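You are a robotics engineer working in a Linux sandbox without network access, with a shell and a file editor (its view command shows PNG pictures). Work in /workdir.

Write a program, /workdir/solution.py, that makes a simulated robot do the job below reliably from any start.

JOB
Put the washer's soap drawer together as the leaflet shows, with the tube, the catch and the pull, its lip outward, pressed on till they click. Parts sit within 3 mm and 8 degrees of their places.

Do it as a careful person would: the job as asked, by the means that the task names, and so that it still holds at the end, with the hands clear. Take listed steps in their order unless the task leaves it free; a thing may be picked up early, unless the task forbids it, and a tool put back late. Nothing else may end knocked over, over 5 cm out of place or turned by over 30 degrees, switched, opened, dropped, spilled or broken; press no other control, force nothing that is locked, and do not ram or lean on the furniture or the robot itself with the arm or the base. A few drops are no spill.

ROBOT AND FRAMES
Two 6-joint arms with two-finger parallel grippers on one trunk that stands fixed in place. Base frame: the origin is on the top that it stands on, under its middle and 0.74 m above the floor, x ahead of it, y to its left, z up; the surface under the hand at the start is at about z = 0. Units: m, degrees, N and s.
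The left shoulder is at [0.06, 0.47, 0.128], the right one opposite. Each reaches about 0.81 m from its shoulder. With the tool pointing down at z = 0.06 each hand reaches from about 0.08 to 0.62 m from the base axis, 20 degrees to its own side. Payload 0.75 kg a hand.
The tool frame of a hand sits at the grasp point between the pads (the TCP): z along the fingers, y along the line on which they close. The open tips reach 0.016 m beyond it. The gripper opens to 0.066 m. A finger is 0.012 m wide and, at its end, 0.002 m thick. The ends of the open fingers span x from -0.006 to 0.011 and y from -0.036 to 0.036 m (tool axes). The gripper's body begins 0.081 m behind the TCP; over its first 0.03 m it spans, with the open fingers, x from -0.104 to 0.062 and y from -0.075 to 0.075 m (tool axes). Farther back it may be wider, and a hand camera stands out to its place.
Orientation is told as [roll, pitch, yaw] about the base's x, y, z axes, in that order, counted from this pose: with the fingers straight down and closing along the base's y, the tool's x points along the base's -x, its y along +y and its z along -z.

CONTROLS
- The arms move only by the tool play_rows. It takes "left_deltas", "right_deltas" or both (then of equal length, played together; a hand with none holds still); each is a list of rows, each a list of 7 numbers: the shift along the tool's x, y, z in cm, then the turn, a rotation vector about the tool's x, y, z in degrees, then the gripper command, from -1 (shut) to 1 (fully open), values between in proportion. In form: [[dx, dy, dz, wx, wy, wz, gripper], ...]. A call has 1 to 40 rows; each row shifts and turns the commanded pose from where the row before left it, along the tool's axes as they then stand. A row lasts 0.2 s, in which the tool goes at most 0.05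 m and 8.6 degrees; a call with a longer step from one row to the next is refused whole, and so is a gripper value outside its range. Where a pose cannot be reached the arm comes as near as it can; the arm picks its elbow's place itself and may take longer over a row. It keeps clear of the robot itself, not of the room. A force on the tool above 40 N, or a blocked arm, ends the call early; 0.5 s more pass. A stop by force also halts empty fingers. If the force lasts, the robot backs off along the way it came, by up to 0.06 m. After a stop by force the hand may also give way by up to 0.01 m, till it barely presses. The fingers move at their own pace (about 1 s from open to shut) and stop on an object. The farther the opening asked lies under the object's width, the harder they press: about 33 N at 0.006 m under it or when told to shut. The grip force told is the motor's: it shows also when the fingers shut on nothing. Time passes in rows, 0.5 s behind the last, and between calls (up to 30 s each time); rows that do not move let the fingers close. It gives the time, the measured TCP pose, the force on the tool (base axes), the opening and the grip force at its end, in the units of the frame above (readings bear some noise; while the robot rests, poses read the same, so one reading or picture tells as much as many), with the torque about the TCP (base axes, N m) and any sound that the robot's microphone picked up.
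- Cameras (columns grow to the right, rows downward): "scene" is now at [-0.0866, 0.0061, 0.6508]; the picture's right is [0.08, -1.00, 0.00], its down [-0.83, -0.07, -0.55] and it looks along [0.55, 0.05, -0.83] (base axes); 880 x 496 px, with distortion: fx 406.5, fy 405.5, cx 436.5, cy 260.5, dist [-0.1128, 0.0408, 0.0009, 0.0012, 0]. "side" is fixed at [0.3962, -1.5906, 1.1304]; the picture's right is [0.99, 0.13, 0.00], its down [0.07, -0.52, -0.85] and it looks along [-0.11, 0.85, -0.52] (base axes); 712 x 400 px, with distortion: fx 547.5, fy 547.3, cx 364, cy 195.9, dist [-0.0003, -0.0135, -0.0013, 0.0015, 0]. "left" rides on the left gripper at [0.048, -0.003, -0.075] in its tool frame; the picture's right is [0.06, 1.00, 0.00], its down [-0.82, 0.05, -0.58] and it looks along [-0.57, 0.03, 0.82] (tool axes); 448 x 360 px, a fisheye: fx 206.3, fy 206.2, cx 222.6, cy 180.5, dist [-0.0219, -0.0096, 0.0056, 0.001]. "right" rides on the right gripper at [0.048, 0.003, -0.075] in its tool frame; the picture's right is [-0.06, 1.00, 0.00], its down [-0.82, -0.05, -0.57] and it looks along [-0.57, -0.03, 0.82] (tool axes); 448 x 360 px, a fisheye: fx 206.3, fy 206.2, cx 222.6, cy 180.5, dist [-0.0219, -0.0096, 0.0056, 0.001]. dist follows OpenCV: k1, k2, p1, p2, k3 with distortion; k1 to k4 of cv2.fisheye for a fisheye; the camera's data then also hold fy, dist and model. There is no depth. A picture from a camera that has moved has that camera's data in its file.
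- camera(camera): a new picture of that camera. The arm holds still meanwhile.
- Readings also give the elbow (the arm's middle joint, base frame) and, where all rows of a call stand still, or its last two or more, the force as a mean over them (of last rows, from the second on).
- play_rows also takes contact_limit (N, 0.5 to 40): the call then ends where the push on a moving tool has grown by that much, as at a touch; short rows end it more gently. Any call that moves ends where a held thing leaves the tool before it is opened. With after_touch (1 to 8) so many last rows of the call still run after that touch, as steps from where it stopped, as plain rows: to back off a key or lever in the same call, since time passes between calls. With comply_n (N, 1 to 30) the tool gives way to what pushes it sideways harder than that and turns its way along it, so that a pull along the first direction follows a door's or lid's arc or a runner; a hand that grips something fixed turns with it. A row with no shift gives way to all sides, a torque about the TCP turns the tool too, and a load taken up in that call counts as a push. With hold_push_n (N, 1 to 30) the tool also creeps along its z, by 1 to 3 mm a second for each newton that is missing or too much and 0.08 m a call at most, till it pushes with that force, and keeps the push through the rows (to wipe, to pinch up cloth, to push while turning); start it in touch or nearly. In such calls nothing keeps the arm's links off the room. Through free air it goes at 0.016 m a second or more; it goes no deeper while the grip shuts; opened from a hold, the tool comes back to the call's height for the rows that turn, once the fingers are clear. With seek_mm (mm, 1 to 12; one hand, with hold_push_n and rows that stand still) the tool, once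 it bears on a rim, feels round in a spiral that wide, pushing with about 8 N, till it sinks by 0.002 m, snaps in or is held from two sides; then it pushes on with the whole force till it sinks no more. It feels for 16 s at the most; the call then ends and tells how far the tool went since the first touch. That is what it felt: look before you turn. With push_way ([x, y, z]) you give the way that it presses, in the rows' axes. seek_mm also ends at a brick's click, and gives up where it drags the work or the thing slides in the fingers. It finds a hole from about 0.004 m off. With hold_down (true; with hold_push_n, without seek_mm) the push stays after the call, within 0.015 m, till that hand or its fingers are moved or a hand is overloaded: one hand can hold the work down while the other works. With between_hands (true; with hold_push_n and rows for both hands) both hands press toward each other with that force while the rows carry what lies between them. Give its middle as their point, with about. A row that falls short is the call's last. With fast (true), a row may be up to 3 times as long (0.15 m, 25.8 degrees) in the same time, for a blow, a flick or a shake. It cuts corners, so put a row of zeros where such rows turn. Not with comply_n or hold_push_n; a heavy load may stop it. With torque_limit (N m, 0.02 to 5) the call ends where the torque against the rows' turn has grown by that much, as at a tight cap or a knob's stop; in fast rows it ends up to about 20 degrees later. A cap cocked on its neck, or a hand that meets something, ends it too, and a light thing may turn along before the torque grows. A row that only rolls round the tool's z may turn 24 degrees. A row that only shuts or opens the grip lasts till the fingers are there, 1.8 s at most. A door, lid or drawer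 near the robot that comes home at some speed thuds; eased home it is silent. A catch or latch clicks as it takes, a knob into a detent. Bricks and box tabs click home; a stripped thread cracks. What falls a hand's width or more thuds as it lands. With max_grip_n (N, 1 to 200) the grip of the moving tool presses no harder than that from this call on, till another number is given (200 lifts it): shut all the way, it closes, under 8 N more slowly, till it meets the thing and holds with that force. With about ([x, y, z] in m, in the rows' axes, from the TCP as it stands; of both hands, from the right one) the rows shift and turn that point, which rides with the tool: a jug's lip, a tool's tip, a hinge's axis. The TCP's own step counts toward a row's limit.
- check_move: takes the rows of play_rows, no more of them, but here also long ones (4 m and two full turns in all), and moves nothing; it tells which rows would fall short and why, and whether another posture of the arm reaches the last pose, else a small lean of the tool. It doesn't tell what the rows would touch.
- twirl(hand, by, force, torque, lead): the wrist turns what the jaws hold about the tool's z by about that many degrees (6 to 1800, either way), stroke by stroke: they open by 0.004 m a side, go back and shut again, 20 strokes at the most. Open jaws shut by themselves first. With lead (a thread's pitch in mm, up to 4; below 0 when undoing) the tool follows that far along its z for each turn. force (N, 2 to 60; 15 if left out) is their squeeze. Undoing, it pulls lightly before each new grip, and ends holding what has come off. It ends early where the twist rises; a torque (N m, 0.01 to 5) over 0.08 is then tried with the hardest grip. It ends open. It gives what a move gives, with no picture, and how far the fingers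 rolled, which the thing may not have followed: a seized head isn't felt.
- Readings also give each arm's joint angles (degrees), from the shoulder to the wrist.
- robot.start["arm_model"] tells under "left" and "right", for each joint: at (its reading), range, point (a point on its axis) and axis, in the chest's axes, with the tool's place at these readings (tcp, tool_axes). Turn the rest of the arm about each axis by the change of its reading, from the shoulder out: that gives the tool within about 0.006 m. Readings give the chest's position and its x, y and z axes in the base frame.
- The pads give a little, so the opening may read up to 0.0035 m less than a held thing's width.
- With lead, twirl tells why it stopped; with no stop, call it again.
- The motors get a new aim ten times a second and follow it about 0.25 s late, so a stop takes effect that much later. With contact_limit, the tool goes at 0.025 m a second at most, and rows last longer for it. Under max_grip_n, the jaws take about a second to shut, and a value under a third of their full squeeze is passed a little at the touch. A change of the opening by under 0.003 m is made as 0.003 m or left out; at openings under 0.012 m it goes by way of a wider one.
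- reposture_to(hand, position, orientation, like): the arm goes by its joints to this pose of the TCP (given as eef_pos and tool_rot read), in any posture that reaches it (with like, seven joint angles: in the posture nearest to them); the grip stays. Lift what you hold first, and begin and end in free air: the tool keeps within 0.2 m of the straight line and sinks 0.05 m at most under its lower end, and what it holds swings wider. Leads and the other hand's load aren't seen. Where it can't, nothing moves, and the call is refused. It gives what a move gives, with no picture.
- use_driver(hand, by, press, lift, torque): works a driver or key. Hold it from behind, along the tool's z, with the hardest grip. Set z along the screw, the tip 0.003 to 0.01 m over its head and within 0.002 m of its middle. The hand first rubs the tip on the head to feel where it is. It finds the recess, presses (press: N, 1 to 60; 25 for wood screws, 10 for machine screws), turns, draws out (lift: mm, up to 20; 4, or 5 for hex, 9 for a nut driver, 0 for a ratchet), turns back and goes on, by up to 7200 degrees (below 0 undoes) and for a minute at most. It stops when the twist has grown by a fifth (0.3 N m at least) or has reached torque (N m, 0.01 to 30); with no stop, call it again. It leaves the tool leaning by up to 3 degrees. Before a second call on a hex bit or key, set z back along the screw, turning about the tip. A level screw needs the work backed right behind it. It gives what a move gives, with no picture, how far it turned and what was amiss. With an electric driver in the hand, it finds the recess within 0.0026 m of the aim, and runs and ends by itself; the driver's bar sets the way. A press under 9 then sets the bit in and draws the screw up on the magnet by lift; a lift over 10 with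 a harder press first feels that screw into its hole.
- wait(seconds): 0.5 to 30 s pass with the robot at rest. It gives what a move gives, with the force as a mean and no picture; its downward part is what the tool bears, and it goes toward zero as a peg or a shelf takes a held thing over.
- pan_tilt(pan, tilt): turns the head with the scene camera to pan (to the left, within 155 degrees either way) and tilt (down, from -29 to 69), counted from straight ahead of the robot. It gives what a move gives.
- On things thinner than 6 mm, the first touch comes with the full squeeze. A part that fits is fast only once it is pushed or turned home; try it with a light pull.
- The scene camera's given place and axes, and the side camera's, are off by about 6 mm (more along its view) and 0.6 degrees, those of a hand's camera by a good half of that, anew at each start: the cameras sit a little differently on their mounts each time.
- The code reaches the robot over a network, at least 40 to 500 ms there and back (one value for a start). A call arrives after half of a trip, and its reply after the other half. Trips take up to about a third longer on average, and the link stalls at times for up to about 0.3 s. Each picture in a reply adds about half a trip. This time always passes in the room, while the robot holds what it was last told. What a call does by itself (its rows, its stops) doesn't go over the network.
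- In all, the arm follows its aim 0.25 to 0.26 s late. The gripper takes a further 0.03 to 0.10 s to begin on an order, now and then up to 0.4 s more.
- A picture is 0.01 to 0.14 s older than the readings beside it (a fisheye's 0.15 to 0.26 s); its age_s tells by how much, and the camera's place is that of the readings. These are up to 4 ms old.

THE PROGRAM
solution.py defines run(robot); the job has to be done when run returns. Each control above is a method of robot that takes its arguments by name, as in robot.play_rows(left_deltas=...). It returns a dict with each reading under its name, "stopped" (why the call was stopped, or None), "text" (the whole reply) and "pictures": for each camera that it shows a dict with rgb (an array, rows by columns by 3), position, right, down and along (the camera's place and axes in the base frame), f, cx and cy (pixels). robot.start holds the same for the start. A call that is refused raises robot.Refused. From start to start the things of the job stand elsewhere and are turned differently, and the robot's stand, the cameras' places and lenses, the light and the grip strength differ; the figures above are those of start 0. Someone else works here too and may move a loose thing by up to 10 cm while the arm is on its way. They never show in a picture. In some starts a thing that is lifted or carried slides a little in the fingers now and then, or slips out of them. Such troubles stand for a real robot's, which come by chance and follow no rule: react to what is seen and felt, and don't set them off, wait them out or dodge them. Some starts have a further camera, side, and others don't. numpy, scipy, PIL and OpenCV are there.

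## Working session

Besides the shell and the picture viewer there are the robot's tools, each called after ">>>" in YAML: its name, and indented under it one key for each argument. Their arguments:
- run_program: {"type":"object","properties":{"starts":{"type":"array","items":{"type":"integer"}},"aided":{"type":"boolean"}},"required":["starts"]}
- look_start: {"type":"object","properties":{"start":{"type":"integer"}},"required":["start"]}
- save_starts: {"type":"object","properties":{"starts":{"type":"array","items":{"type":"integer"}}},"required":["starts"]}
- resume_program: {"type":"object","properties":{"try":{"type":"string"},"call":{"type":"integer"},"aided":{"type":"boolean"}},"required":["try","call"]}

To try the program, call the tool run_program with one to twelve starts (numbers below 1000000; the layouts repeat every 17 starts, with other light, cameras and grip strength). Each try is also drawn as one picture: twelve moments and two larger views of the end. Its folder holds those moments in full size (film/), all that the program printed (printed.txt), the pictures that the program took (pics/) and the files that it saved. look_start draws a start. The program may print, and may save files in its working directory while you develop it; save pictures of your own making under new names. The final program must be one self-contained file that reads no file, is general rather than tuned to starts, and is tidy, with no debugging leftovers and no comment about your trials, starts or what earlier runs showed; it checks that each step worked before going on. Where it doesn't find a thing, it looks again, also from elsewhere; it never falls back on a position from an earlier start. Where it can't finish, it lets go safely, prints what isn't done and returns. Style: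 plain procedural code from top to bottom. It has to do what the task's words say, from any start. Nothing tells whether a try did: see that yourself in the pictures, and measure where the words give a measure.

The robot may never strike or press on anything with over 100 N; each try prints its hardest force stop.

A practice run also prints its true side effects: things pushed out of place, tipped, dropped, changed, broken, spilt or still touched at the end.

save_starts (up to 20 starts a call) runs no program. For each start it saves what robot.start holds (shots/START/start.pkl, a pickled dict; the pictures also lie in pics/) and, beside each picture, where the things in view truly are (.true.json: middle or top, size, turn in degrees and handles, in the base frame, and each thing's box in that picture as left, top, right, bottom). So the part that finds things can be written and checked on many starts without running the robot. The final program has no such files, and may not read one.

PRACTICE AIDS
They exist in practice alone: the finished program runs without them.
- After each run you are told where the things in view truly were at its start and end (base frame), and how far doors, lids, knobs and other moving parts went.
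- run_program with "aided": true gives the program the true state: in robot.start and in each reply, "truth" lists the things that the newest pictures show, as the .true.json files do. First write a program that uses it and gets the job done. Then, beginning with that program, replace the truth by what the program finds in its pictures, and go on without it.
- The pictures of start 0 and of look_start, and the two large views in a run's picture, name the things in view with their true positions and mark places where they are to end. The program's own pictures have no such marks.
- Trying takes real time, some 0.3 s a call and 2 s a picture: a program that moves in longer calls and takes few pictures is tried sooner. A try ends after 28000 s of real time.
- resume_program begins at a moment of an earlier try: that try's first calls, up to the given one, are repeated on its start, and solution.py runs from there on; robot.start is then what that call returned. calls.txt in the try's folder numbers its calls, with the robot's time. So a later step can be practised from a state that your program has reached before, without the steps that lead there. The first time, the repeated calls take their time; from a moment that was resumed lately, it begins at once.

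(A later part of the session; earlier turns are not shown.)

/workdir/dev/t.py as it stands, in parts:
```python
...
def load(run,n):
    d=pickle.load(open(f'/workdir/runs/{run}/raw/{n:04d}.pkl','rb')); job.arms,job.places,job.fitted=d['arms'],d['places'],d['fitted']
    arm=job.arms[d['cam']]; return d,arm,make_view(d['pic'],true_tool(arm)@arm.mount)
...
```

```bash
cd /workdir; cat src/e_finding.py src/f_calibration.py
```

```text
# ---------------------------------------------------------------- finding things

UPRIGHT, ON_SIDE = np.eye(4), turn('x', 90)
RESTS = dict(body=[UPRIGHT], holder=[UPRIGHT], front=[UPRIGHT], cup=[UPRIGHT], cover=[UPRIGHT], cap=[UPRIGHT],
             catch=[ON_SIDE, UPRIGHT], pull=[UPRIGHT], tube=[ON_SIDE, UPRIGHT])
ROUND, SQUARE, OBLONG, KEYED = range(0, 360, 30), (0, 90, 180, 270), (0, 180), (0,)
DIVIDERS = ('gate', 'divider')
HOLDER_SLOTS = [shift(0, y * MM, 5 * MM) for y in (-27, 27)]
ON_TABLE = (15, 15, 0.3, 0.1, 0.1, 15)


def resting(name, rotation):
    """The thing turned this way, lying on the table with its middle over the origin."""
    corners = apply(rotation, SHAPES[name].corners)
    return shift(*-apply(rotation, SHAPES[name].middle)[:2], -corners[:, 2].min()) @ rotation


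def middle_of(name, pose=None):
    return apply(job.places[name] if pose is None else pose, SHAPES[name].middle)


def about_middle(name, pose, rotation):
    centre = shift(*middle_of(name, pose))
    return centre @ rotation @ inv(centre) @ pose


def headings(name, rest):
    reach = np.linalg.norm(apply(resting(name, rest), SHAPES[name].corners)[:, :2], axis=1).max()
    if name in ('tube', 'cap') and rest is UPRIGHT:
        return [0]
    return np.arange(0, 180, np.clip(0.55 / reach, 6, 30))


def likely_spots(view, name, pose):
    """Places on the table where the picture has a patch of the thing's colour and about its size."""
    half = np.ptp(apply(pose, SHAPES[name].corners), axis=0) / 2
    x, y = np.meshgrid(np.arange(-0.1, 0.62, 2 * MM), np.arange(-0.6, 0.6, 2 * MM))
    points = np.dstack([x, y, np.full_like(x, half[2])])
    ahead = unit(points - view.pose[:3, 3]) @ view.pose[:3, 2] > 0.5
    patch = (sample(colour_map(view, COLOURS[name]) * view.free, project(view, points)) > 0.5) & ahead
    patch = cv2.morphologyEx(patch.astype(np.uint8), cv2.MORPH_CLOSE, np.ones((3, 3), np.uint8))
    depth = cv2.distanceTransform(patch, cv2.DIST_L2, 5) * 2 * MM
    narrow = min(half[:2])
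    ridge = ((depth >= cv2.dilate(depth, np.ones((9, 9), np.uint8)) - 0.5 * MM)
             & (depth > (0.25 if name == 'holder' else 0.6) * narrow) & (depth < 1.3 * np.hypot(narrow, half[2]) + 3 * MM))
    points, spots = points[ridge][np.argsort(-depth[ridge])], []
    points = points[distance_to(STAND, points) > 0]
    while len(points):
        spots.append(points[0, :2])
        points = points[np.linalg.norm(points - points[0], axis=1) > 20 * MM]
    return spots


def scan(view, name):
    """The best match for a thing anywhere on the table, as (score, pose)."""
    best = (0.0, None)
    for rest in RESTS[name]:
        pose = resting(name, rest)
        moves = grid(0.04 if name in ('holder', 'body') else 0.02, (4 if name in ('holder', 'body', 'front') else 2.5) * MM)
        for spot in likely_spots(view, name, pose):
            poses = [shift(*spot) @ turn('z', angle) @ pose for angle in headings(name, rest)]
            best = max(best, search(view, name, poses, moves), key=lambda match: match[0])
    if best[1] is None:
        return best
    pose = fit_shape([view], name, best[1], ON_TABLE, (4, 3, 2), coarse=3)[0]
    return outline_match(view, name, pose, np.zeros((1, 3)))[0], pose


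def find_leaflet(view):
    poses = [shift(x, y) @ turn('z', angle) for x in (0.42, 0.5, 0.58) for y in (-0.16, -0.08, 0, 0.08, 0.16)
             for angle in range(-114, -65, 4)]
    return search(view, 'leaflet', poses, grid(0.04, 5 * MM))[1]


def best_body_fit(view, guesses, doubt, reaches):
    """Fits the body from each (pose, coarse rounds) guess, and gives the fit with the most rim found."""
    fits = [fit_shape([view], 'body', pose, doubt, reaches, screens=with_body(pose, job.fitted), coarse=coarse)
            for pose, coarse in guesses]
    note('body fits', np.array([fit[1] for fit in fits]))  #DBG
    return max(fits, key=lambda fit: fit[1])


def with_body(pose, names):
    """The shapes and poses of these fitted parts, were the body at this pose."""
    return [(SHAPES[name], pose @ inv(job.places['body']) @ job.places[name]) for name in names]


def move_body(pose):
    for name, (_, moved) in zip(job.fitted, with_body(pose, job.fitted)):
        job.places[name] = moved
    job.places['body'] = pose


def scene_view():
    picture = job.robot.camera(camera='scene')['pictures']['scene']
    return make_view(picture, picture_pose(picture))


def hand_view(arm):
    picture = job.robot.camera(camera=arm.name)['pictures'][arm.name]
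    tool = true_tool(arm)
    return without(make_view(picture, tool @ arm.mount), fingers_at(tool, arm.width), 2)


def find_body(view):
    score, pose = scan(view, 'body')
    if score < 0.5:
        return None
    if 'body' not in job.places:
        return best_body_fit(view, [(spun(pose, angle), 2) for angle in SQUARE], ON_TABLE, (4, 3, 2, 2))[0]
    pose = min((spun(pose, angle) for angle in SQUARE), key=lambda turned: gap(turned, job.places['body'])[1])
    return best_body_fit(view, [(pose, 2), (job.places['body'], 0)], ON_TABLE, (4, 3, 2, 2))[0]


def survey(view, wanted):
    """Finds the wanted things in a view of the table, big ones first, and gives the names of those found."""
    if 'leaflet' not in job.places:
        job.places['leaflet'] = find_leaflet(view)
    found = []
    for name in wanted:
        known = [other for other in job.places if other not in wanted or other in found]
        if COLOURS[name] in ('yellow', 'wood'):
            known.remove('leaflet')
        if name == 'body':
            known = ['leaflet']
        rest = without(view, [(SHAPES[other], job.places[other]) for other in known if other not in DIVIDERS], 1)
        if name == 'body':
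            pose = find_body(rest)
            if pose is not None:
                move_body(pose)
                found.append(name)
            continue
        score, pose = scan(rest, name)
        note('scan', name, score)  #DBG
        if score > 0.35:
            job.places[name] = pose
            found.append(name)
            if name == 'holder' and 'gate' not in job.fitted:
                slots = sorted((pose @ slot for slot in HOLDER_SLOTS), key=lambda slot: search(view, 'gate', [slot], grid(0.006, 2 * MM))[0])
                job.places['divider'], job.places['gate'] = slots
    show(view, list(job.places.items()), 'survey')  #DBG
    return found


def look_round():
    """Parks the arms and finds every loose thing anew with the head camera, turning it till all are seen."""
    for arm in job.arms.values():
        park(arm)
    wanted = [name for name in RESTS if name not in job.fitted]
    for pan, tilt in ((0, 60), (25, 60), (-25, 60)):
        job.robot.pan_tilt(pan=pan, tilt=tilt)
        found = survey(scene_view(), wanted)
        wanted = [name for name in wanted if name not in found]
        if not wanted:
            break
# ---------------------------------------------------------------- calibration

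def finger_edges(view, opening):
    """Points on the inner edges, tips and outer edges of both fingers, in the tool's frame."""
    points, along, inside = [], [], []
    for side in (-1, 1):
        corner = FINGER[0] * [1, side, 1] + [0, side * opening / 2, 0]
        for a, b, shares in ((0, 2, np.linspace(0.03, 0.8, 40)), (0, 4, np.linspace(0.15, 0.85, 8)),
                             (5, 7, np.linspace(0.03, 0.48, 25))):
            points.append(corner[a] + np.outer(shares, corner[b] - corner[a]))
            along.append(np.tile(unit(corner[b] - corner[a]), (len(shares), 1)))
            inside.append(np.tile([FINGER_X * MM, side * (opening / 2 + 4 * MM), 0], (len(shares), 1)))
    points, along, inside = np.vstack(points), np.vstack(along), np.vstack(inside)
    pixels = project(view, points)
    normal = unit((project(view, points + MM * along) - pixels)[:, ::-1] * [-1, 1])
    normal *= -np.sign(((project(view, inside) - pixels) * normal).sum(1))[:, None]
    return SimpleNamespace(point=points, pixel=pixels, normal=normal)


def calibrate_mount(arm):
    """Finds the camera's place on the hand from where it sees the fingers at two openings."""
    shots = []
    for opening in (0.024, FULL_OPENING):
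        set_opening(arm, opening)
        play(arm, [commanded(arm)])
        view = hand_view(arm)
        shots.append((view, view.rgb.max(2).clip(0, 110), arm.width))
    total, nominal = np.zeros(6), arm.mount
    anchor = place_of(nominal)
    for reach in (24, 18, 12, 8, 5, 3, 2, 2):
        rows = []
        for view, image, opening in shots:
            view.pose = arm.mount
            edges = finger_edges(view, opening)
            offset, strength = edge_offsets(image, edges, reach, -1)
            rate = (pixel_rates(view, edges.point) * edges.normal[:, None]).sum(2)
            rows.append(np.c_[rate, np.cross(edges.point - nominal[:3, 3], rate), offset, strength])
        rows = np.vstack(rows)
        total += solve_change(rows[:, :6], rows[:, 6], 0.5 * (rows[:, 7] / 25).clip(0, 1) ** 2, 1.5 * reach,
                              np.repeat([4 * MM, 0.35 * DEG], 3), total)
        arm.mount = anchor @ inv(twist(total)) @ inv(anchor) @ nominal
    note('mount', arm.name, -total / np.repeat([MM, DEG], 3), np.median(np.abs(rows[:, 6])))  #DBG


def look_pose(arm, target, distance, yaw, tilt):
    """The tool pose that has the target this far from the camera, in the part of the picture clear of the fingers."""
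    rotation = turn('z', yaw) @ turn('y', -tilt) @ DOWN
    seen_at = arm.mount[:3, 3] + distance * unit(np.array([-0.2, 0, 1]))
    return shift(*(target - apply(rotation, seen_at))) @ rotation


def best_look(arm, target, distance, yaw=None, tilt=0, spread=180):
    """A reachable, clear pose to see the target from, as near as may be to this yaw and tilt (None: the present yaw)."""
    yaw = heading(true_tool(arm) @ DOWN) if yaw is None else yaw
    options = [(abs(swing) / 40 + abs(lean) / 12 + farther / 0.03,
                look_pose(arm, target, distance + farther, yaw + swing, tilt + lean))
               for swing in range(-spread, spread + 1, 15) for lean in (0, 10, -10, 20, -20, 35) for farther in (0, 0.03, 0.07)]
    for _, pose in sorted(options, key=lambda option: option[0]):
        if joint_margin(arm, pose) > 3 and room_for(arm, pose) > 20 * MM:
            return pose
    return None


def fit_calibration(arm, sightings):
    """Joint offsets and small shifts of base and flange that make the body's sightings agree."""
    def adopt(values):
        arm.offsets, arm.flange = values[:6] * DEG, twist(values[6:12] * np.repeat([MM, DEG], 3))
        arm.base = shift(*values[12:15] * MM)
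        return spun(first_guess, values[15])

    def errors(values):
        body = adopt(values)
        misses = [untwist(inv(body) @ true_tool(arm, joints) @ arm.mount @ seen) for joints, seen in sightings]
        return np.r_[(np.array(misses) / np.repeat([0.4 * MM, 0.15 * DEG], 3)).ravel(), values / doubt]

    first_guess = job.places['body']
    doubt = np.array([1, 1, 1, 3, 3, 3, 0.7, 0.7, 0.7, 0.4, 0.4, 0.4, 15, 15, 1.5, 2])
    values = least_squares(errors, np.zeros(16)).x
    misses = errors(values)[:-16].reshape(-1, 6)
    note('calibration', arm.name, values, np.abs(misses).max(1))  #DBG
    return adopt(values), np.abs(misses).max(1)


def calibrate_arm(arm):
    """Looks at the body from several sides, since the joint readings are some degrees off."""
    sightings, body, missed = [], job.places['body'], 0
    before = body
    outward = np.arctan2(*(body[:3, 3] - arm.shoulder)[1::-1]) / DEG
    for yaw, tilt in ((0, 10), (0, 35), (-60, 25), (-110, 0), (-50, -10), (50, -10), (110, 0), (60, 25)):
        pose = best_look(arm, middle_of('body', body), 0.2, outward + yaw, tilt, 45)
        if pose is None:
            continue
        travel(arm, pose, 2)
        view = hand_view(arm)
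        match = search(view, 'body', [spun(body, angle) for angle in (-7, 0, 7)], grid(0.045, 3 * MM))[1]
        guesses = [(match, 2), (body, 0)] if sightings else [(spun(match, angle), 2) for angle in SQUARE]
        seen, found = best_body_fit(view, guesses, (20, 20, 10, 4, 4, 8), (12, 8, 5, 3, 2, 2))
        show(view, [('body', seen)], f'cal {found:.2f}')  #DBG
        if found < 0.55:
            missed += 1
            if missed > 1:
                raise Setback('the body is not where it was')
            continue
        if not sightings:
            job.places['body'] = spun(body, 90 * round((heading(seen) - heading(body)) / 90))
        sightings.append((arm.joints, inv(view.pose) @ seen))
        body, misses = fit_calibration(arm, sightings)
        if misses.max() > 7:
            raise Setback('the sightings of the body disagree')
    job.places['body'] = body
    look_round()
    if len(sightings) < 4 or gap(job.places['body'], before)[0] > 8 * MM:
        raise Setback('the body has moved')
```

```bash
cd /workdir; cat src/g_handling.py src/y_task.py src/z_debug.py
```

```text
# ---------------------------------------------------------------- grips and seats

def part(seat, entry, tips, across_x, across_y, turns, clicks=False):
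    """seat: its place on the body; entry: how far above that it meets its guide; tips: the height of the
    finger tips on it; across: its width there, if it can be gripped that way; turns: those that leave it the same."""
    return SimpleNamespace(seat=shift(*np.array(seat) * MM), entry=entry * MM, tips=tips * MM,
                           widths=(across_y, across_x), turns=turns, clicks=clicks)


PARTS = dict(
    tube=part((0, 38, 4), 12, 26, 15, 15, ROUND, clicks=True),
    cap=part((0, 38, 12), 32, 31, 24.8, 24.8, ROUND),
    cover=part((0, -45.3, 35), 9, 9, 11.4, 33.4, OBLONG),
    gate=part((-50.4, 35, 4), 40, 44, 29.8, 11.4, OBLONG),
    divider=part((50.4, -20, 4), 40, 44, 29.8, 11.4, OBLONG),
    cup=part((50.4, 52.3, 4), 40, 43.5, 47, 47, SQUARE),
    catch=part((0, 88.5, 34), 10, 11, 25.8, 14.6, OBLONG, clicks=True),
    front=part((0, -88, 0), 44, 45.5, None, 13.8, KEYED),
    pull=part((0, -88, 56), 7, 5, None, 19.3, KEYED, clicks=True),
)
PINCH = np.array([FINGER_X, 0, 12]) * MM
PLAY = 14 * MM


def pinch_pose(point, yaw, tilt):
    """The tool pose whose finger ends close on this point, along the y axis turned by yaw."""
    return shift(*point) @ turn('z', yaw) @ turn('y', -tilt) @ DOWN @ shift(*-PINCH)


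def grips(name):
    """Ways to hold the upright part, each with its width and a cost."""
    spec = PARTS[name]
    point = [0, -2.95 * MM * (name == 'pull'), spec.tips + 4 * MM]
    for yaw in ROUND if spec.turns is ROUND else SQUARE:
        width = spec.widths[yaw // 90 % 2]
        for tilt in (0, 12, -12, 24, -24, 36) if width else ():
            wide = width > min(w for w in spec.widths if w)
            yield SimpleNamespace(pose=pinch_pose(point, yaw, tilt), width=width * MM, cost=(tilt / 14) ** 2 + wide)


def strain(arm, pose):
    """A cost for working at this pose, which grows near the arm's limits and at full stretch."""
    margin = min(joint_margin(arm, shift(z=height) @ pose) for height in (0, 0.07))
    stretch = max(0.0, 48 - joints_for(arm, shift(z=0.04) @ pose)[2] / DEG)
    return np.inf if margin < 4 else (stretch / 11) ** 2 + (max(0.0, 20 - margin) / 10) ** 2


def seat_of(name, body=None):
    return (job.places['body'] if body is None else body) @ PARTS[name].seat


def plan_fitting(name, arms, pose, body=None, check_room=True):
    """The cheapest arm, grip and turn that take the upright part from this pose to its seat."""
    options, seat = [], seat_of(name, body)
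    for arm in arms:
        for grip in grips(name):
            cost = grip.cost + strain(arm, pose @ grip.pose)
            for angle in PARTS[name].turns if cost < np.inf else ():
                end = seat @ turn('z', angle) @ grip.pose
                roll = np.abs(joints_for(arm, end)[5]) + np.abs(joints_for(arm, end)[5] - joints_for(arm, pose @ grip.pose)[5]) / 2
                options.append(SimpleNamespace(arm=arm, grip=grip, angle=angle, end=end, cost=cost + strain(arm, end) + roll / 4))
    for plan in sorted(options, key=lambda option: option.cost):
        if plan.cost == np.inf:
            break
        taking = hand_at(pose @ plan.grip.pose, plan.grip.width + PLAY)
        leaving = hand_at(plan.end, plan.grip.width + 6 * MM)
        if not check_room or (min(lowest(taking), clearance(taking, obstacles(name))) > 2 * MM
                              and clearance(leaving, obstacles(name)) > 0.5 * MM):
            return plan
    return None


def has_room(name, pose, opening, margin):
    hand = hand_at(pose, opening)
    return lowest(hand) > 2 * MM and clearance(hand, obstacles(name)) > margin


def slanted_grips(name, now, then, slants=(45, 40, 50, 35, 55)):
    """Grips half way between two of the part's axes: the one that points up now, and the one that will."""
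    shape, across = SHAPES[name], np.cross(now, then)
    point = shape.middle + 2.5 * MM * now + max(np.ptp(shape.corners @ then) / 2 - 10 * MM, 2.5 * MM) * then * (slants[0] > 0)
    for slant in slants:
        ahead = -np.cos(slant * DEG) * now - np.sin(slant * DEG) * then
        for side in (1, -1):
            pose = shift(*point)
            pose[:3, :3] = np.c_[np.cross(side * across, ahead), side * across, ahead]
            yield SimpleNamespace(pose=pose @ shift(*-PINCH), width=np.ptp(shape.corners @ across), cost=abs(slant - slants[0]) / 10)


def free_spots(name, rest, arms):
    """Clear places on the table for a part, those near it and well within the arms' reach first."""
    spots = grid(0.4, 0.02) + [0.25, 0, 0]
    reach = np.array([np.linalg.norm(spots[:, :2] - arm.shoulder[:2], axis=1) for arm in arms])
    cost = (np.linalg.norm(spots - middle_of(name), axis=1) / 0.1 + ((np.abs(reach - 0.35) - 0.05).clip(0) ** 2).sum(0) / 0.06 ** 2)
    room = np.min([distance_to(shape, apply(inv(pose), spots + 4 * MM * UP)) for shape, pose in obstacles(name)], 0)
    radius = np.linalg.norm(apply(resting(name, rest), SHAPES[name].corners)[:, :2], axis=1).max()
    good = (room > radius + 0.045) & (spots[:, 0] > 0.06) & (spots[:, 0] < 0.45) & (reach.max(0) < 0.56)
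    return spots[good][np.argsort(cost[good])]


def plan_moving(name, ways, rest, then_fine, next_arms=()):
    """An arm, a grip and a place on the table where the part, resting that way, is fine for the next step."""
    pose = job.places[name]
    starts = [(grip.cost + strain(arm, pose @ grip.pose), arm, grip) for arm in job.arms.values() for grip in ways]
    starts = [(cost, arm, grip) for cost, arm, grip in sorted(starts, key=lambda start: start[0])
              if cost < np.inf and has_room(name, pose @ grip.pose, grip.width + PLAY, 3 * MM)]
    for cost, arm, grip in starts[:8]:
        first_roll = joints_for(arm, pose @ grip.pose)[5]
        for spot in free_spots(name, rest, [arm, *next_arms])[:12]:
            ends = [shift(*spot) @ turn('z', angle) @ resting(name, rest) for angle in range(0, 360, 20)]
            costs = [strain(arm, end @ grip.pose) + abs(joints_for(arm, end @ grip.pose)[3]) +
                     abs(joints_for(arm, end @ grip.pose)[5] - first_roll) / 4 for end in ends]
            for index in np.argsort(costs)[:6]:
                end = ends[index]
                if costs[index] < 9 and has_room(name, end @ grip.pose, grip.width + PLAY, 10 * MM) and then_fine(end):
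                    return SimpleNamespace(arm=arm, grip=grip, end=end, cost=cost + costs[index])
    return None


# ---------------------------------------------------------------- picking up

def screens_for(name):
    return [(SHAPES[other], pose) for other, pose in job.places.items()
            if other != name and np.linalg.norm(middle_of(other) - middle_of(name)) < 0.15]


def sight(arm, name, earlier=(), span=0.03):
    """Looks for a thing near where it should be, and corrects its place."""
    view, pose, screens = hand_view(arm), job.places[name], screens_for(name)
    angles = (0, -6, 6, -12, 12) if span > 0.01 else (0,)
    score, pose = search(view, name, [about_middle(name, pose, turn('z', angle)) for angle in angles], grid(span, 2 * MM), screens)
    pose = fit_shape([view], name, pose, ON_TABLE, (6, 4), screens=screens, coarse=2)[0]
    lean = 3 if name in DIVIDERS else 0.4
    pose, found = fit_shape([*earlier, view], name, pose, (5, 5, 3 if earlier else 0.3, lean, lean, 8), (4, 3, 2, 2), screens=screens)
    show(view, [(name, pose)], f'sight {name} {score:.2f} {found:.2f}')  #DBG
    note('sight', name, (pose - job.places[name])[:3, 3] / MM, pose[:3, 3] / MM, heading(pose), score, found)  #DBG
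    if score < 0.35:
        raise Setback(f'the {name} is not where it was')
    job.places[name] = pose
    return view


def check_hold(arm, doubt):
    """Measures how the load sits in the fingers, and gives the view."""
    view, tool = hand_view(arm), true_tool(arm)
    pose, found = fit_shape([view], arm.load, tool @ arm.hold, doubt, (4, 3, 2, 2), anchor=tool @ shift(*PINCH))
    show(view, [(arm.load, pose)], f'hold {arm.load} {found:.2f}')  #DBG
    note('hold', arm.load, untwist(shift(*-PINCH) @ inv(tool) @ pose @ inv(arm.hold) @ shift(*PINCH)) / np.repeat([MM, DEG], 3), arm.width / MM, found)  #DBG
    return view, inv(tool) @ pose


def pick(arm, name, grip):
    """Measures the thing from two sides, grips it and lifts it."""
    arm.grip = 1.0
    yaw = heading(job.places[name] @ grip.pose @ DOWN)
    aside = min((yaw + 90, yaw - 90), key=lambda angle: abs(joints_for(arm, look_pose(arm, middle_of(name), 0.16, angle, 10))[5]))
    travel(arm, best_look(arm, middle_of(name), 0.16, aside, 10), 2)
    first = sight(arm, name)
    travel(arm, shift(z=0.032) @ job.places[name] @ grip.pose, 2)
    sight(arm, name, [first], 0.006)
    set_opening(arm, grip.width + PLAY)
    pose = job.places[name] @ grip.pose
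    run_up(arm, pose, 0.02)
    settle(arm, pose, 1.2 * MM, 3)
    before = true_tool(arm)  #DBG
    set_opening(arm, 0)
    note('gripped', arm.width / MM, grip.width / MM, untwist(inv(before) @ true_tool(arm)) / np.repeat([MM, DEG], 3))  #DBG
    if abs(arm.width - grip.width) > 5 * MM:
        raise Setback(f'the fingers missed the {name}')
    miss = untwist(shift(*-PINCH) @ inv(true_tool(arm)) @ pose @ shift(*PINCH))
    arm.load, arm.hold = name, shift(*PINCH) @ twist(miss * [1, 0, 1, 0, 1, 0]) @ shift(*-PINCH) @ inv(grip.pose)
    note('miss', miss / np.repeat([MM, DEG], 3))  #DBG
    straight(arm, shift(z=0.03) @ true_tool(arm), rest=1)
    arm.hold = check_hold(arm, (0.8, 0.5, 0.4, 1, 1, 1.5))[1]


def let_go(arm, extra):
    job.places[arm.load] = true_tool(arm) @ arm.hold
    arm.load = None
    set_opening(arm, arm.width + extra)
    straight(arm, shift(z=0.04) @ true_tool(arm))


def put_down(arm, end):
    pose = end @ inv(arm.hold)
    travel(arm, shift(z=0.035) @ pose, 1)
    check_hold(arm, (0.8, 0.5, 0.4, 1, 1, 1.5))
    run_up(arm, pose, 0.022)
    run_up(arm, pose, 0.012)
    lower(arm, shift(z=-0.001) @ pose, PINCH, 3 * MM)
    note('put down', untwist(inv(end) @ true_tool(arm) @ arm.hold) / np.repeat([MM, DEG], 3))  #DBG
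    name = arm.load
    let_go(arm, PLAY)
    job.places[name] = end


def stand_up(name):
    arms = job.arms.values()
    now = job.places[name][2, :3].round()
    ways = list(slanted_grips(name, now, UP))
    plan = plan_moving(name, ways, UPRIGHT, lambda end: plan_fitting(name, arms, end))
    if plan is None:
        plan = plan_moving(name, list(slanted_grips(name, now, UP, (0, 12, -12))), rotation_of(job.places[name]),
                           lambda end: any(strain(arm, end @ grip.pose) + grip.cost < 1.5 and has_room(name, end @ grip.pose, grip.width + PLAY, 8 * MM) for arm in arms for grip in ways))
    note('STAND', name, plan.arm.name, plan.cost, plan.end[:3, 3], joints_for(plan.arm, job.places[name] @ plan.grip.pose) / DEG, joints_for(plan.arm, plan.end @ plan.grip.pose) / DEG)  #DBG
    park(job.arms['left' if plan.arm.name == 'right' else 'right'])
    pick(plan.arm, name, plan.grip)
    put_down(plan.arm, plan.end)


# ---------------------------------------------------------------- putting in

def sight_body(arm, view, near):
    """Corrects the body's place from a view of its rim; from near by only a part of it shows."""
    screens = with_body(job.places['body'], job.fitted)
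    view = without(view, load_of(arm, true_tool(arm)), 4)
    pose = job.places['body']
    if not near:
        pose = search(view, 'body', [spun(pose, angle) for angle in np.arange(-6, 7, 1.5)], grid(0.016, MM), screens, edge_match)[1]
    doubt = (0.7, 0.7, 0.3, 0.1, 0.1, 0.5) if near else (3, 3, 1.5, 0.2, 0.2, 2)
    pose, found = fit_shape([view], 'body', pose, doubt, (4, 3, 2, 2), anchor=place_of(pose) @ shift(z=0.044), screens=screens)
    show(view, [('body', pose)], f'body {found:.2f}')  #DBG
    note('body', near, untwist(inv(job.places['body']) @ pose) / np.repeat([MM, DEG], 3), found)  #DBG
    if found < 0.5:
        raise Setback('the body is not where it was')
    move_body(shift(*pose[:3, 3]) @ turn('z', heading(pose)))


def put_in(arm, name, angle):
    spec = PARTS[name]

    def tool_at(height):
        return seat_of(name) @ shift(z=height) @ turn('z', angle) @ inv(arm.hold)

    def offset():
        return untwist(inv(seat_of(name)) @ true_tool(arm) @ arm.hold @ turn('z', -angle)) / np.repeat([MM, DEG], 3)

    loose = (1.5, 0.5, 1, 1, 4, 1.5)
    travel(arm, best_look(arm, middle_of('body'), 0.21, heading(tool_at(0) @ DOWN)), 2)
    sight_body(arm, check_hold(arm, loose)[0], False)
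    travel(arm, tool_at(max(spec.entry + 0.03, 0.064 - spec.seat[2, 3])))
    run_up(arm, tool_at(spec.entry), 0.02)
    for attempt in range(4):
        run_up(arm, tool_at(spec.entry), 0.011)
        view, hold = check_hold(arm, loose)
        sight_body(arm, view, True)
        tip = arm.hold[:3, 3]
        settle(arm, tool_at(spec.entry + 0.002), 0.6 * MM, 4, tip)
        note('hover', offset())  #DBG
        left = lower(arm, tool_at(max(spec.entry - 0.008, 0)), tip, 2.5 * MM)
        note('peck', left / MM, offset(), arm.force, truth(name))  #DBG
        if left < 5 * MM:
            break
        check_hold(arm, loose)
        straight(arm, tool_at(spec.entry + 0.012), 3 * MM)
    else:
        raise Setback('blocked')
    check_hold(arm, loose)
    left = lower(arm, tool_at(-0.001), tip, 5 * MM)
    note('down', left / MM, offset(), arm.force, truth(name))  #DBG
    check_hold(arm, loose)
    if spec.clicks:
        for depth in range(5):
            reply = nudge(arm, -4 * MM * UP, 2)
            note('press', depth, offset(), arm.force, truth(name))  #DBG
            if 'click' in reply['text']:
                break
        straight(arm, true_tool(arm), 2 * MM, 1)
        note('eased', offset(), arm.force)  #DBG
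        check_hold(arm, loose)
    let_go(arm, 7 * MM)
    job.places[name] = seat_of(name) @ turn('z', angle)
    job.fitted.append(name)
    arm.grip = 1.0
    travel(arm, best_look(arm, middle_of('body'), 0.19), 2)
    view = hand_view(arm)
    sight_body(arm, view, False)
    pose, found = fit_shape([view], name, job.places[name], (2, 2, 3, 3, 3, 3), (5, 3, 2, 2), screens=screens_for(name))
    show(view, [(name, pose)], f'seated {name} {found:.2f}')  #DBG
    note('seated', name, untwist(inv(seat_of(name)) @ pose @ turn('z', -angle)) / np.repeat([MM, DEG], 3), found, truth(name))  #DBG


def prepare(robot):
    wake_up(robot)
    look_round()
    for arm in job.arms.values():
        calibrate_mount(arm)
        for attempt in range(3):
            try:
                calibrate_arm(arm)
                break
            except Setback as setback:
                note('SETBACK', setback)
                look_round()
    for name in ('tube', 'catch', 'pull', 'front'):
        t = _D.truth[TN[name]]
        want = turn('z', t['yaw'] + 90 * (name == 'tube')) @ (ON_SIDE if t['tilt'] > 45 else UPRIGHT)
        if (job.places[name][2, 2] > 0.5) != (want[2, 2] > 0.5):
            job.places[name] = shift(*middle_of(name)[:2]) @ resting(name, want)
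        elif gap(rotation_of(job.places[name]), want)[1] > 90:
            job.places[name] = about_middle(name, job.places[name], turn('z', 180))


def run(robot):
    if not resumed(robot):
        prepare(robot)
    for name in ('tube', 'front', 'pull', 'catch'):
        if name in job.fitted:
            continue
        checkpoint(name)
        while job.places[name][2, 2] < 0.5:
            stand_up(name)
            checkpoint(name + ' stood')
        plan = plan_fitting(name, job.arms.values(), job.places[name])
        if plan is None:
            note('NO PLAN', name)
            continue
        note('PLAN', name, plan.arm.name, plan.cost, plan.grip.cost, plan.angle)
        park(job.arms['left' if plan.arm.name == 'right' else 'right'])
        pick(plan.arm, name, plan.grip)
        put_in(plan.arm, name, plan.angle)


# ================= debugging wrapper
import pickle, time, traceback, os
np.set_printoptions(precision=2, suppress=True, linewidth=250)
_D = SimpleNamespace(n=0, pic=0, log=None, t0=time.time(), truth={}, clock=0)
def note(*a):
    if _D.log is None: _D.log = open('notes.txt', 'a')
    _D.log.write(f'[{_D.n} {_D.clock:.0f}s] ' + ' '.join(f'{v:.2f}' if isinstance(v, (float, np.floating)) else str(v) for v in a) + '\n'); _D.log.flush()
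def show(view, items, text=''):
    sc = 2
    im = cv2.resize((255*(view.lens['rgb'][:, :, ::-1]/255.)**0.7).astype(np.uint8), None, fx=sc, fy=sc, interpolation=cv2.INTER_CUBIC)
    for n, T in items:
        e = seen_edges(view, SHAPES[n], T, 'rim' if n == 'body' else 'all')
        for u, s_ in zip(e.pixel[e.free], e.contour[e.free]): cv2.circle(im, tuple(((u+.5)*sc*16-8).astype(int)), 11, (0, 0, 255) if s_ else (255, 0, 255), -1, cv2.LINE_AA, 4)
    if view.lens['model'] == 'fisheye': im = im[::-1, ::-1][220:].copy()
    _D.pic += 1; cv2.putText(im, f'{_D.pic} c{_D.n} {text}', (3, 18), 0, 0.7, (0, 255, 255), 2)
    os.makedirs('shown', exist_ok=True); cv2.imwrite(f'shown/{_D.pic:03d}.jpg', im, [1, 90]); note('shown', _D.pic, text)
class _Proxy:
    def __init__(s, r): s.r = r; s.start = r.start
    def __getattr__(s, name):
        f = getattr(s.r, name)
        if not callable(f): return f
        def g(**k):
            _D.n += 1; r = f(**k); _D.clock = r.get('clock', _D.clock)
            for t in r.get('truth') or []: _D.truth[t['name']] = t
            if name == 'camera':
                os.makedirs('raw', exist_ok=True)
                pickle.dump(dict(pic=r['pictures'][k['camera']], cam=k['camera'], arms=job.arms, places=job.places, fitted=job.fitted, truth=_D.truth), open(f'raw/{_D.n:04d}.pkl', 'wb'))
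            else:
                extra = [l for l in r['text'].split('\n') if l.strip() and not l.startswith(('left_', 'right_', 'chest', 'head pan', 'clock')) and 'joints allow' not in l]
                if extra: note('REPLY', name, extra, [k for k in r if not k.startswith(('left', 'right', 'chest', 'head pan'))])
            return r
        return g
TN=dict(body='soap drawer body',tube='siphon tube',cap='siphon cap',cover='softener cover',gate='liquid gate',divider='soak divider',cup='bleach cup',catch='release catch',front='drawer front',pull='drawer pull',holder='divider holder')
def truth(name):
    t, b = _D.truth.get(TN[name]), _D.truth.get(TN['body'])
    if not t or not b: return ''
    B = shift(*b['centre']) @ turn('z', b['yaw']) @ shift(*-SHAPES['body'].middle)
    return f"TRUE {apply(inv(B), t['centre'])[:2] / MM} z{t['foot_top_z']} tilt {t['tilt']} yaw {t['yaw'] - b['yaw']} body {b['centre'][:2]} {b['yaw']}"
def checkpoint(tag):
    os.makedirs('ck', exist_ok=True); note('CHECKPOINT', _D.n, tag)
    pickle.dump({k: v for k, v in vars(job).items() if k != 'robot'}, open(f'ck/{_D.n:04d}.pkl', 'wb'))
def resumed(robot):
    if robot.start['clock'] == 0: return False
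    name, n = open('/workdir/dev/resume.txt').read().split()[:2]
    vars(job).update(pickle.load(open(f'/workdir/runs/{name}/ck/{int(n):04d}.pkl', 'rb'))); job.robot = robot; _D.n = int(n)
    return True
_run = run
def run(robot):
    try: _run(_Proxy(robot))
    except Exception: note(traceback.format_exc()); print(traceback.format_exc()[-600:])
    print('real', round(time.time()-_D.t0), 'cpu', round(time.process_time()), 'calls', _D.n)
```

```bash
cd /workdir; cat dev/lib.py dev/n.sh dev/mont.py dev/t.py; ls runs; ls runs/020_start5 | head -20; nproc; free -g; ls shots | head -30; ls
```

```text
import glob,pickle,json,sys,time
for _f in sorted(glob.glob('/workdir/src/[a-y]_*.py')): exec(compile(open(_f).read(),_f,'exec'))
sys.path.insert(0,'/workdir/dev'); from mont import mont
np.set_printoptions(precision=2,suppress=True,linewidth=200)
TN=dict(body='soap drawer body',tube='siphon tube',cap='siphon cap',cover='softener cover',gate='liquid gate',divider='soak divider',cup='bleach cup',catch='release catch',front='drawer front',pull='drawer pull',holder='divider holder',leaflet='soap drawer leaflet')
def true_pose(n,t):
    T=shift(*t['centre'])@turn('z',t['yaw']+90*(n=='tube'))@(turn('x',90) if t['tilt']>45 else np.eye(4))@shift(*-SHAPES[n].middle)
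    return T
def overlay(view,items,sc=2,crop=None,gam=0.7,text='',kind='all'):
    im=cv2.resize((255*(view.lens['rgb'][:,:,::-1]/255.)**gam).astype(np.uint8),None,fx=sc,fy=sc,interpolation=cv2.INTER_CUBIC)
    cs,_=cv2.findContours(cv2.resize(view.free,None,fx=sc,fy=sc,interpolation=cv2.INTER_NEAREST),cv2.RETR_LIST,cv2.CHAIN_APPROX_NONE); cv2.drawContours(im,cs,-1,(0,200,200),1)
    for sh,T in items:
        sh=SHAPES[sh] if isinstance(sh,str) else sh
        e=seen_edges(view,sh,T,'rim' if sh is SHAPES['body'] and kind=='all' else kind)
        for u,s_ in zip(e.pixel[e.free],e.contour[e.free]): cv2.circle(im,tuple(((u+.5)*sc*16-8).astype(int)),12,(0,0,255) if s_ else (255,0,255),-1,cv2.LINE_AA,4)
    if crop: im=im[int(crop[1]*sc):int(crop[3]*sc),int(crop[0]*sc):int(crop[2]*sc)]
    if view.lens['model']=='fisheye': im=im[::-1,::-1].copy()
    cv2.putText(im,text,(3,14),0,0.5,(0,255,255),1); return im
def note(*a): print(*[round(float(v),2) if isinstance(v,(float,np.floating)) else v for v in a])
def show(*a): pass
#!/bin/bash
# n.sh run [from-pattern] : condensed notes
sed -n "/${2:-CHECKPOINT}/,\$p" /workdir/runs/$1/notes.txt | grep -vE "^(left|right|chest|head|clock)|shown|${3:-settle|travel}" | sed 's/  */ /g; s/\[ /[/g' | cut -c1-260
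import sys,cv2,numpy as np
def mont(files,out,cols=3,scale=1.0,rot=False,crop=None):
    ims=[]
    for f in files:
        im=cv2.imread(f) if isinstance(f,str) else f
        if crop: im=im[crop[1]:crop[3],crop[0]:crop[2]]
        if rot: im=im[::-1,::-1]
        im=cv2.resize(im,None,fx=scale,fy=scale,interpolation=cv2.INTER_CUBIC if scale>1 else cv2.INTER_AREA)
        if isinstance(f,str): cv2.putText(im,f.split('/')[-1][:-4],(3,14),0,0.5,(0,255,255),1)
        ims.append(im)
    H=max(i.shape[0] for i in ims);W=max(i.shape[1] for i in ims)
    ims=[cv2.copyMakeBorder(i,0,H-i.shape[0],0,W-i.shape[1],0) for i in ims]
    while len(ims)%cols: ims.append(np.zeros_like(ims[0]))
    cv2.imwrite(out,np.vstack([np.hstack(ims[j:j+cols]) for j in range(0,len(ims),cols)]))
if __name__=='__main__':
    import argparse
    a=argparse.ArgumentParser();a.add_argument('files',nargs='+');a.add_argument('-o',default='/workdir/pics/m.png');a.add_argument('-c',type=int,default=3);a.add_argument('-s',type=float,default=1);a.add_argument('-r',action='store_true');a.add_argument('--crop',type=int,nargs=4)
    a=a.parse_args();mont(a.files,a.o,a.c,a.s,a.r,a.crop)
exec(open('/workdir/dev/lib.py').read())
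import re
def load(run,n):
    d=pickle.load(open(f'/workdir/runs/{run}/raw/{n:04d}.pkl','rb')); job.arms,job.places,job.fitted=d['arms'],d['places'],d['fitted']
    arm=job.arms[d['cam']]; return d,arm,make_view(d['pic'],true_tool(arm)@arm.mount)
ims=[]
for run in ('012_start5','020_start5','020_start13','020_start1'):
    L=[(int(m[1]),m[2]) for m in re.finditer(r'\[(\d+) \d+s\] shown \d+ ((?:sight|hold) tube)',open(f'runs/{run}/notes.txt').read())]
    row=[]
    for n,t in L[:14]:
        d,arm,v=load(run,n)
        T=true_tool(arm)@arm.hold if t.startswith('hold') else job.places['tube']
        top=apply(T,[0,0,0.04]); c=project(v,apply(T,[0,0,0.028]))
        tr=d['truth']['siphon tube']
        im=cv2.getRectSubPix(d['pic']['rgb'][:,:,::-1].copy(),(80,80),tuple(map(float,c)))
        im=cv2.resize((255*(im/255.)**0.6).astype(np.uint8),(200,200),interpolation=cv2.INTER_CUBIC)
        cv2.putText(im,f'{run[4:]} {n} t{tr["tilt"]}',(2,12),0,0.45,(0,255,255)); row.append(im)
    row=[r for r in row]
    if run.startswith('012'): row=row[:8]
    else: row=row[:2]+row[2:3]+row[4:6]+row[-6:-3] if len(row)>=14 and run!='020_start13' else row[:8]
    ims+=row+[np.zeros_like(row[0])]*(8-len(row))
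mont(ims,'pics/m.png',8)
002_start1
003_start0
004_start10
004_start8
005_start6
005_start8
006_start8
007_start1
007_start10
007_start12
007_start3
008_start3
008_start8
009_start0
009_start2
009_start4
009_start5
010_start5
011_start5
012_start5
013_start5
014_start5
015_start5
016_start4
016_start5
017_start4
017_start5
018_start4
018_start5
019_start13
019_start4
019_start5
020_start1
020_start13
020_start5
calls.txt
ck
film
film.png
notes.txt
pics
printed.txt
raw
shown
solution.py
2
               total        used        free      shared  buff/cache   available
Mem:               3           0           3           0           0           3
Swap:              0           0           0
0
1
10
11
12
13
14
15
16
2
3
4
5
6
7
8
9
build.sh
dev
pics
runs
shots
solution.py
src
start0
```

View /workdir/start0/pics/000_scene.png

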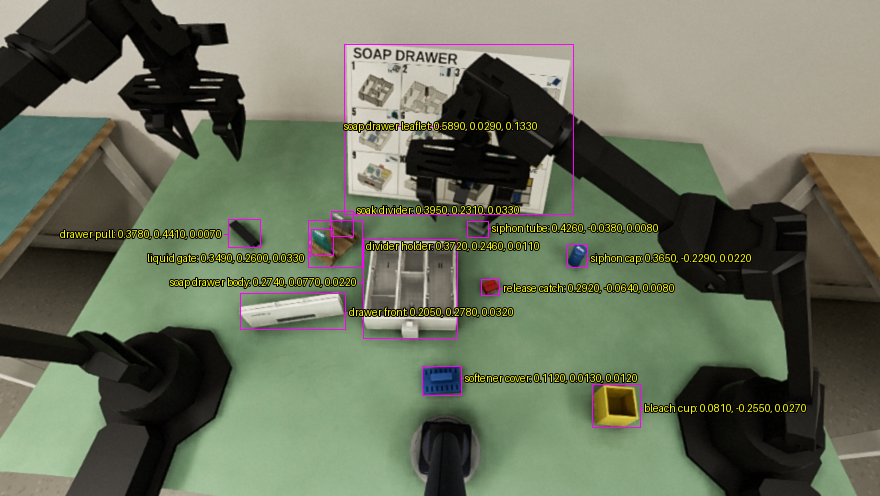

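```bash
cd /workdir; ls pics | head -80; ls shots/0 shots/0/pics; python - <<'E'
import json
d=json.load(open('/workdir/shots/0/pics/000_scene.true.json')) if __import__('os').path.exists('/workdir/shots/0/pics/000_scene.true.json') else None
print(json.dumps(d)[:2500])
E
cat dev/lay.py
```

```text
a.png
m.png
m0.png
m1.png
m2.png
shots/0:
pics
start.pkl

shots/0/pics:
000_left.json
000_left.png
000_left.true.json
000_right.json
000_right.png
000_right.true.json
000_scene.json
000_scene.png
000_scene.true.json
000_side.json
000_side.png
000_side.true.json
{"time_s": 0.0, "things": [{"name": "soap drawer body", "centre": [0.274, 0.077, 0.022], "size": [0.156, 0.183, 0.044], "yaw": 94.0, "tilt": 0, "foot_top_z": [0.0, 0.044], "box": [363, 239, 457, 338]}, {"name": "siphon cap", "centre": [0.365, -0.229, 0.022], "size": [0.025, 0.025, 0.044], "yaw": 48.0, "tilt": 0, "foot_top_z": [0.0, 0.044], "box": [567, 244, 587, 267]}, {"name": "softener cover", "centre": [0.112, 0.013, 0.012], "size": [0.043, 0.061, 0.024], "yaw": 8.0, "tilt": 0, "foot_top_z": [0.0, 0.024], "box": [422, 366, 461, 395]}, {"name": "liquid gate", "centre": [0.349, 0.26, 0.033], "size": [0.047, 0.012, 0.056], "yaw": -122.0, "tilt": 2, "foot_top_z": [0.005, 0.061], "box": [311, 229, 333, 255]}, {"name": "soak divider", "centre": [0.395, 0.231, 0.033], "size": [0.047, 0.012, 0.056], "yaw": -122.0, "tilt": 2, "foot_top_z": [0.005, 0.061], "box": [331, 211, 353, 236]}, {"name": "bleach cup", "centre": [0.081, -0.255, 0.027], "size": [0.047, 0.047, 0.054], "yaw": 88.0, "tilt": 0, "foot_top_z": [0.0, 0.054], "box": [592, 384, 640, 427]}, {"name": "drawer front", "centre": [0.205, 0.278, 0.032], "size": [0.168, 0.014, 0.063], "yaw": -76.0, "tilt": 0, "foot_top_z": [0.0, 0.063], "box": [240, 293, 345, 329]}, {"name":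 "siphon tube", "centre": [0.426, -0.038, 0.008], "size": [0.015, 0.015, 0.04], "yaw": 58.0, "tilt": 90, "foot_top_z": [0.0, 0.015], "box": [467, 221, 488, 237]}, {"name": "release catch", "centre": [0.292, -0.064, 0.008], "size": [0.026, 0.015, 0.02], "yaw": -63.0, "tilt": 90, "foot_top_z": [0.0, 0.015], "box": [481, 279, 499, 295]}, {"name": "drawer pull", "centre": [0.378, 0.441, 0.007], "size": [0.084, 0.02, 0.014], "yaw": -127.0, "tilt": 0, "foot_top_z": [0.0, 0.014], "box": [228, 219, 260, 247]}, {"name": "divider holder", "centre": [0.372, 0.246, 0.011], "size": [0.064, 0.09, 0.022], "yaw": -122.0, "tilt": 0, "foot_top_z": [0.0, 0.022], "box": [308, 220, 362, 267]}, {"name": "soap drawer leaflet", "centre": [0.589, 0.029, 0.133], "size": [0.42, 0.193, 0.265], "yaw": -94.0, "tilt": 0, "foot_top_z": [0.0, 0.265], "box": [344, 44, 573, 214]}]}
import json,glob,numpy as np,cv2
SH={'L':np.array([0.06,0.47]),'R':np.array([0.06,-0.47])}
S={'siphon tube':(0,38),'siphon cap':(0,38),'softener cover':(0,-45),'liquid gate':(-50,35),'soak divider':(50,-20),'bleach cup':(50,52),'release catch':(0,88),'drawer front':(0,-88),'drawer pull':(0,-90)}
ims=[]
for k in range(17):
    T={}
    for f in glob.glob(f'shots/{k}/pics/*.true.json'):
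        for t in json.load(open(f))['things']: T[t['name']]=t
    b=T['soap drawer body']; a=np.radians(b['yaw']); R=np.array([[np.cos(a),-np.sin(a)],[np.sin(a),np.cos(a)]]); o=np.array(b['centre'][:2])-R@[0,0.005]
    s=f"{k:2d} ({o[0]:.2f},{o[1]:+.2f},{b['yaw']:4.0f}) "
    for n,p in S.items():
        if n not in T: s+=' ??'; continue
        q=o+R@p/1000; c=np.array(T[n]['centre'][:2])
        best=min((max(np.linalg.norm(q-SH[h]),np.linalg.norm(c-SH[h])),h) for h in SH)
        s+=f" {n.split()[1][:4]}:{best[1]}{best[0]*100:.0f}"+('*' if best[0]>0.555 else ' ')
    print(s)
    im=np.full((300,480,3),255,np.uint8); px=lambda p:np.int32(np.stack([240-p[...,1]*400,260-p[...,0]*400],-1))
    for h in SH: cv2.circle(im,px(SH[h]),int(0.555*400),(200,200,200)); cv2.circle(im,px(SH[h]),40,(0,0,0))
    cv2.circle(im,px(np.zeros(2)),18,(0,0,0))
    for n,t in T.items():
        a=np.radians(t['yaw']); R2=np.array([[np.cos(a),-np.sin(a)],[np.sin(a),np.cos(a)]]); sz=t['size'][:2] if t['tilt']<45 else [0.03,0.03]
        P=np.array(t['centre'][:2])+(np.array([[1,1],[1,-1],[-1,-1],[-1,1]])*sz/2)@R2.T
        cv2.polylines(im,[px(P)],True,(255,0,0)); cv2.putText(im,n.split()[-1][:3],px(np.array(t['centre'][:2])),0,0.35,(0,0,200))
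    cv2.line(im,px(o),px(o+R@[0,-0.1]),(0,150,0),2); cv2.putText(im,str(k),(5,15),0,0.6,(0,0,0)); ims.append(im)
import sys; sys.path.insert(0,'dev'); from mont import mont
mont(ims,'pics/m.png',4)
```

```bash
cd /workdir; python dev/lay.py; python - <<'E'
import json,glob
for k in range(17):
    T={}
    for f in glob.glob(f'/workdir/shots/{k}/pics/*.true.json'):
        for t in json.load(open(f))['things']: T[t['name']]=t
    print(k,[(n.split()[-1],t['tilt'],round(t['yaw'])) for n,t in T.items() if n.split()[-1] in('tube','catch','pull','front','cap','cover','cup','body')])
E
```

```text
 0 (0.28,+0.08,  94)  tube:R57* cap:R57* cove:L47  gate:L48  divi:L41  cup:R62* catc:R56* fron:L49  pull:L49 
 1 (0.19,-0.01,-162)  tube:L53  cap:R54  cove:R52  gate:L53  divi:L48  cup:R59* catc:R43  fron:L41  pull:L40 
 2 (0.34,+0.06, -67)  tube:L60* cap:R63* cove:L49  gate:L45  divi:L54  cup:L61* catc:L66* fron:L48  pull:L48 
 3 (0.32,-0.04,  91)  tube:R49  cap:R49  cove:R53  gate:L61* divi:L54  cup:R52  catc:R46  fron:L62* pull:R56*
 4 (0.18,-0.07, -61)  tube:R45  cap:L55  cove:R39  gate:L50  divi:L61* cup:R53  catc:R49  fron:L58* pull:L59*
 5 (0.16,-0.04,  93)  tube:R43  cap:R43  cove:R46  gate:R56* divi:L51  cup:R48  catc:R43  fron:L54  pull:L54 
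 6 (0.28,+0.02,  -8)  tube:R58* cap:R58* cove:R50  gate:L44  divi:L54  cup:R60* catc:R62* fron:L57* pull:L58*
 7 (0.30,+0.06,  63)  tube:R59* cap:L58* cove:R58* gate:L48  divi:L47  cup:R64* catc:R59* fron:L55  pull:L56*
 8 (0.26,-0.01,  67)  tube:R51  cap:R51  cove:R51  gate:L53  divi:L50  cup:R56* catc:R51  fron:L59* pull:L59*
 9 (0.37,-0.06, 101)  tube:R49  cap:R49  cove:R55  gate:L65* divi:L57* cup:R52  catc:R45  fron:R59* pull:L65*
10 (0.29,-0.04, -16)  tube:R53  cap:R53  cove:R44  gate:L50  divi:L60* cup:R55  catc:R57* fron:L62* pull:L63*
11 (0.22,+0.01, -40)  tube:R54  cap:R54  cove:R47  gate:L43  divi:L54  cup:R57* catc:R59* fron:L54  pull:L54 
12 (0.30,+0.07, -95)  tube:R60* cap:R60* cove:R57* gate:L45  divi:L50  cup:L54  catc:R62* fron:L42  pull:L42 
13 (0.26,+0.00, -91)  tube:R53  cap:R53  cove:R50  gate:L48  divi:L55  cup:R49  catc:R55  fron:L48  pull:L48 
14 (0.29,+0.04,  81)  tube:R55  cap:R55  cove:R57* gate:L51  divi:L47  cup:R60* catc:R54  fron:L55  pull:L55 
15 (0.26,-0.01,  86)  tube:R50  cap:R50  cove:R52  gate:L55  divi:L49  cup:R54  catc:R48  fron:R56* pull:L57*
16 (0.27,-0.08,-104)  tube:R45  cap:R45  cove:R43  gate:L57* divi:L62* cup:R41  catc:R47  fron:L54  pull:L54 
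0 [('body', 0, 94), ('cap', 0, 48), ('cover', 0, 8), ('cup', 0, 88), ('front', 0, -76), ('tube', 90, 58), ('catch', 90, -63), ('pull', 0, -127)]
1 [('body', 0, -162), ('cap', 0, -70), ('cover', 0, -85), ('cup', 0, 0), ('front', 0, -107), ('tube', 90, 62), ('catch', 90, -37), ('pull', 0, -112)]
2 [('body', 0, -67), ('cap', 0, 159), ('cover', 0, -40), ('cup', 0, 24), ('front', 0, -83), ('tube', 90, -130), ('catch', 90, 79), ('pull', 0, 114)]
3 [('body', 0, 91), ('cap', 0, -31), ('cover', 0, -133), ('cup', 0, 120), ('front', 0, -73), ('tube', 90, 144), ('catch', 90, 9), ('pull', 0, -92)]
4 [('body', 0, -61), ('cap', 0, -118), ('cover', 0, 82), ('cup', 0, -37), ('front', 0, -85), ('tube', 90, 40), ('catch', 90, 25), ('pull', 0, 62)]
5 [('body', 0, 93), ('cap', 0, 111), ('cover', 0, -110), ('cup', 0, -67), ('front', 0, -85), ('tube', 90, 109), ('catch', 90, -68), ('pull', 0, -117)]
6 [('body', 0, -8), ('cap', 0, -172), ('cover', 0, 179), ('cup', 0, 14), ('front', 0, -115), ('tube', 90, 165), ('catch', 90, -89), ('pull', 0, 141)]
7 [('body', 0, 63), ('cap', 0, -48), ('cover', 0, -82), ('cup', 0, -87), ('front', 0, -107), ('tube', 90, 136), ('catch', 90, 112), ('pull', 0, -178)]
8 [('body', 0, 67), ('cap', 0, 83), ('cover', 0, -160), ('cup', 0, -37), ('front', 0, -100), ('tube', 90, 140), ('catch', 90, 72), ('pull', 0, 41)]
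9 [('body', 0, 101), ('cap', 0, 67), ('cover', 0, 35), ('cup', 0, -46), ('front', 0, -53), ('tube', 90, -97), ('catch', 90, -139), ('pull', 0, 42)]
10 [('body', 0, -16), ('cap', 0, -42), ('cover', 0, -69), ('cup', 0, 1), ('front', 0, -78), ('tube', 90, -137), ('catch', 90, -20), ('pull', 0, 172)]
11 [('body', 0, -40), ('cap', 0, 14), ('cover', 0, 99), ('cup', 0, -51), ('front', 0, -110), ('tube', 90, -83), ('catch', 90, -52), ('pull', 0, -150)]
12 [('body', 0, -95), ('cap', 0, 57), ('cover', 0, 26), ('cup', 0, 47), ('front', 0, -89), ('tube', 90, 56), ('catch', 90, 89), ('pull', 0, 137)]
13 [('body', 0, -91), ('cap', 0, 90), ('cover', 0, 153), ('cup', 0, 147), ('front', 0, -61), ('tube', 90, 24), ('catch', 90, -89), ('pull', 0, 37)]
14 [('body', 0, 81), ('cap', 0, 5), ('cover', 0, 105), ('cup', 0, -74), ('front', 0, -80), ('tube', 90, 122), ('catch', 90, 138), ('pull', 0, -174)]
15 [('body', 0, 86), ('cap', 0, -35), ('cover', 0, 26), ('cup', 0, 78), ('front', 0, -94), ('tube', 90, 174), ('catch', 90, 41), ('pull', 0, -29)]
16 [('body', 0, -104), ('cap', 0, -114), ('cover', 0, -48), ('cup', 0, -150), ('front', 0, -52), ('tube', 90, -42), ('catch', 90, 43), ('pull', 0, -124)]
```

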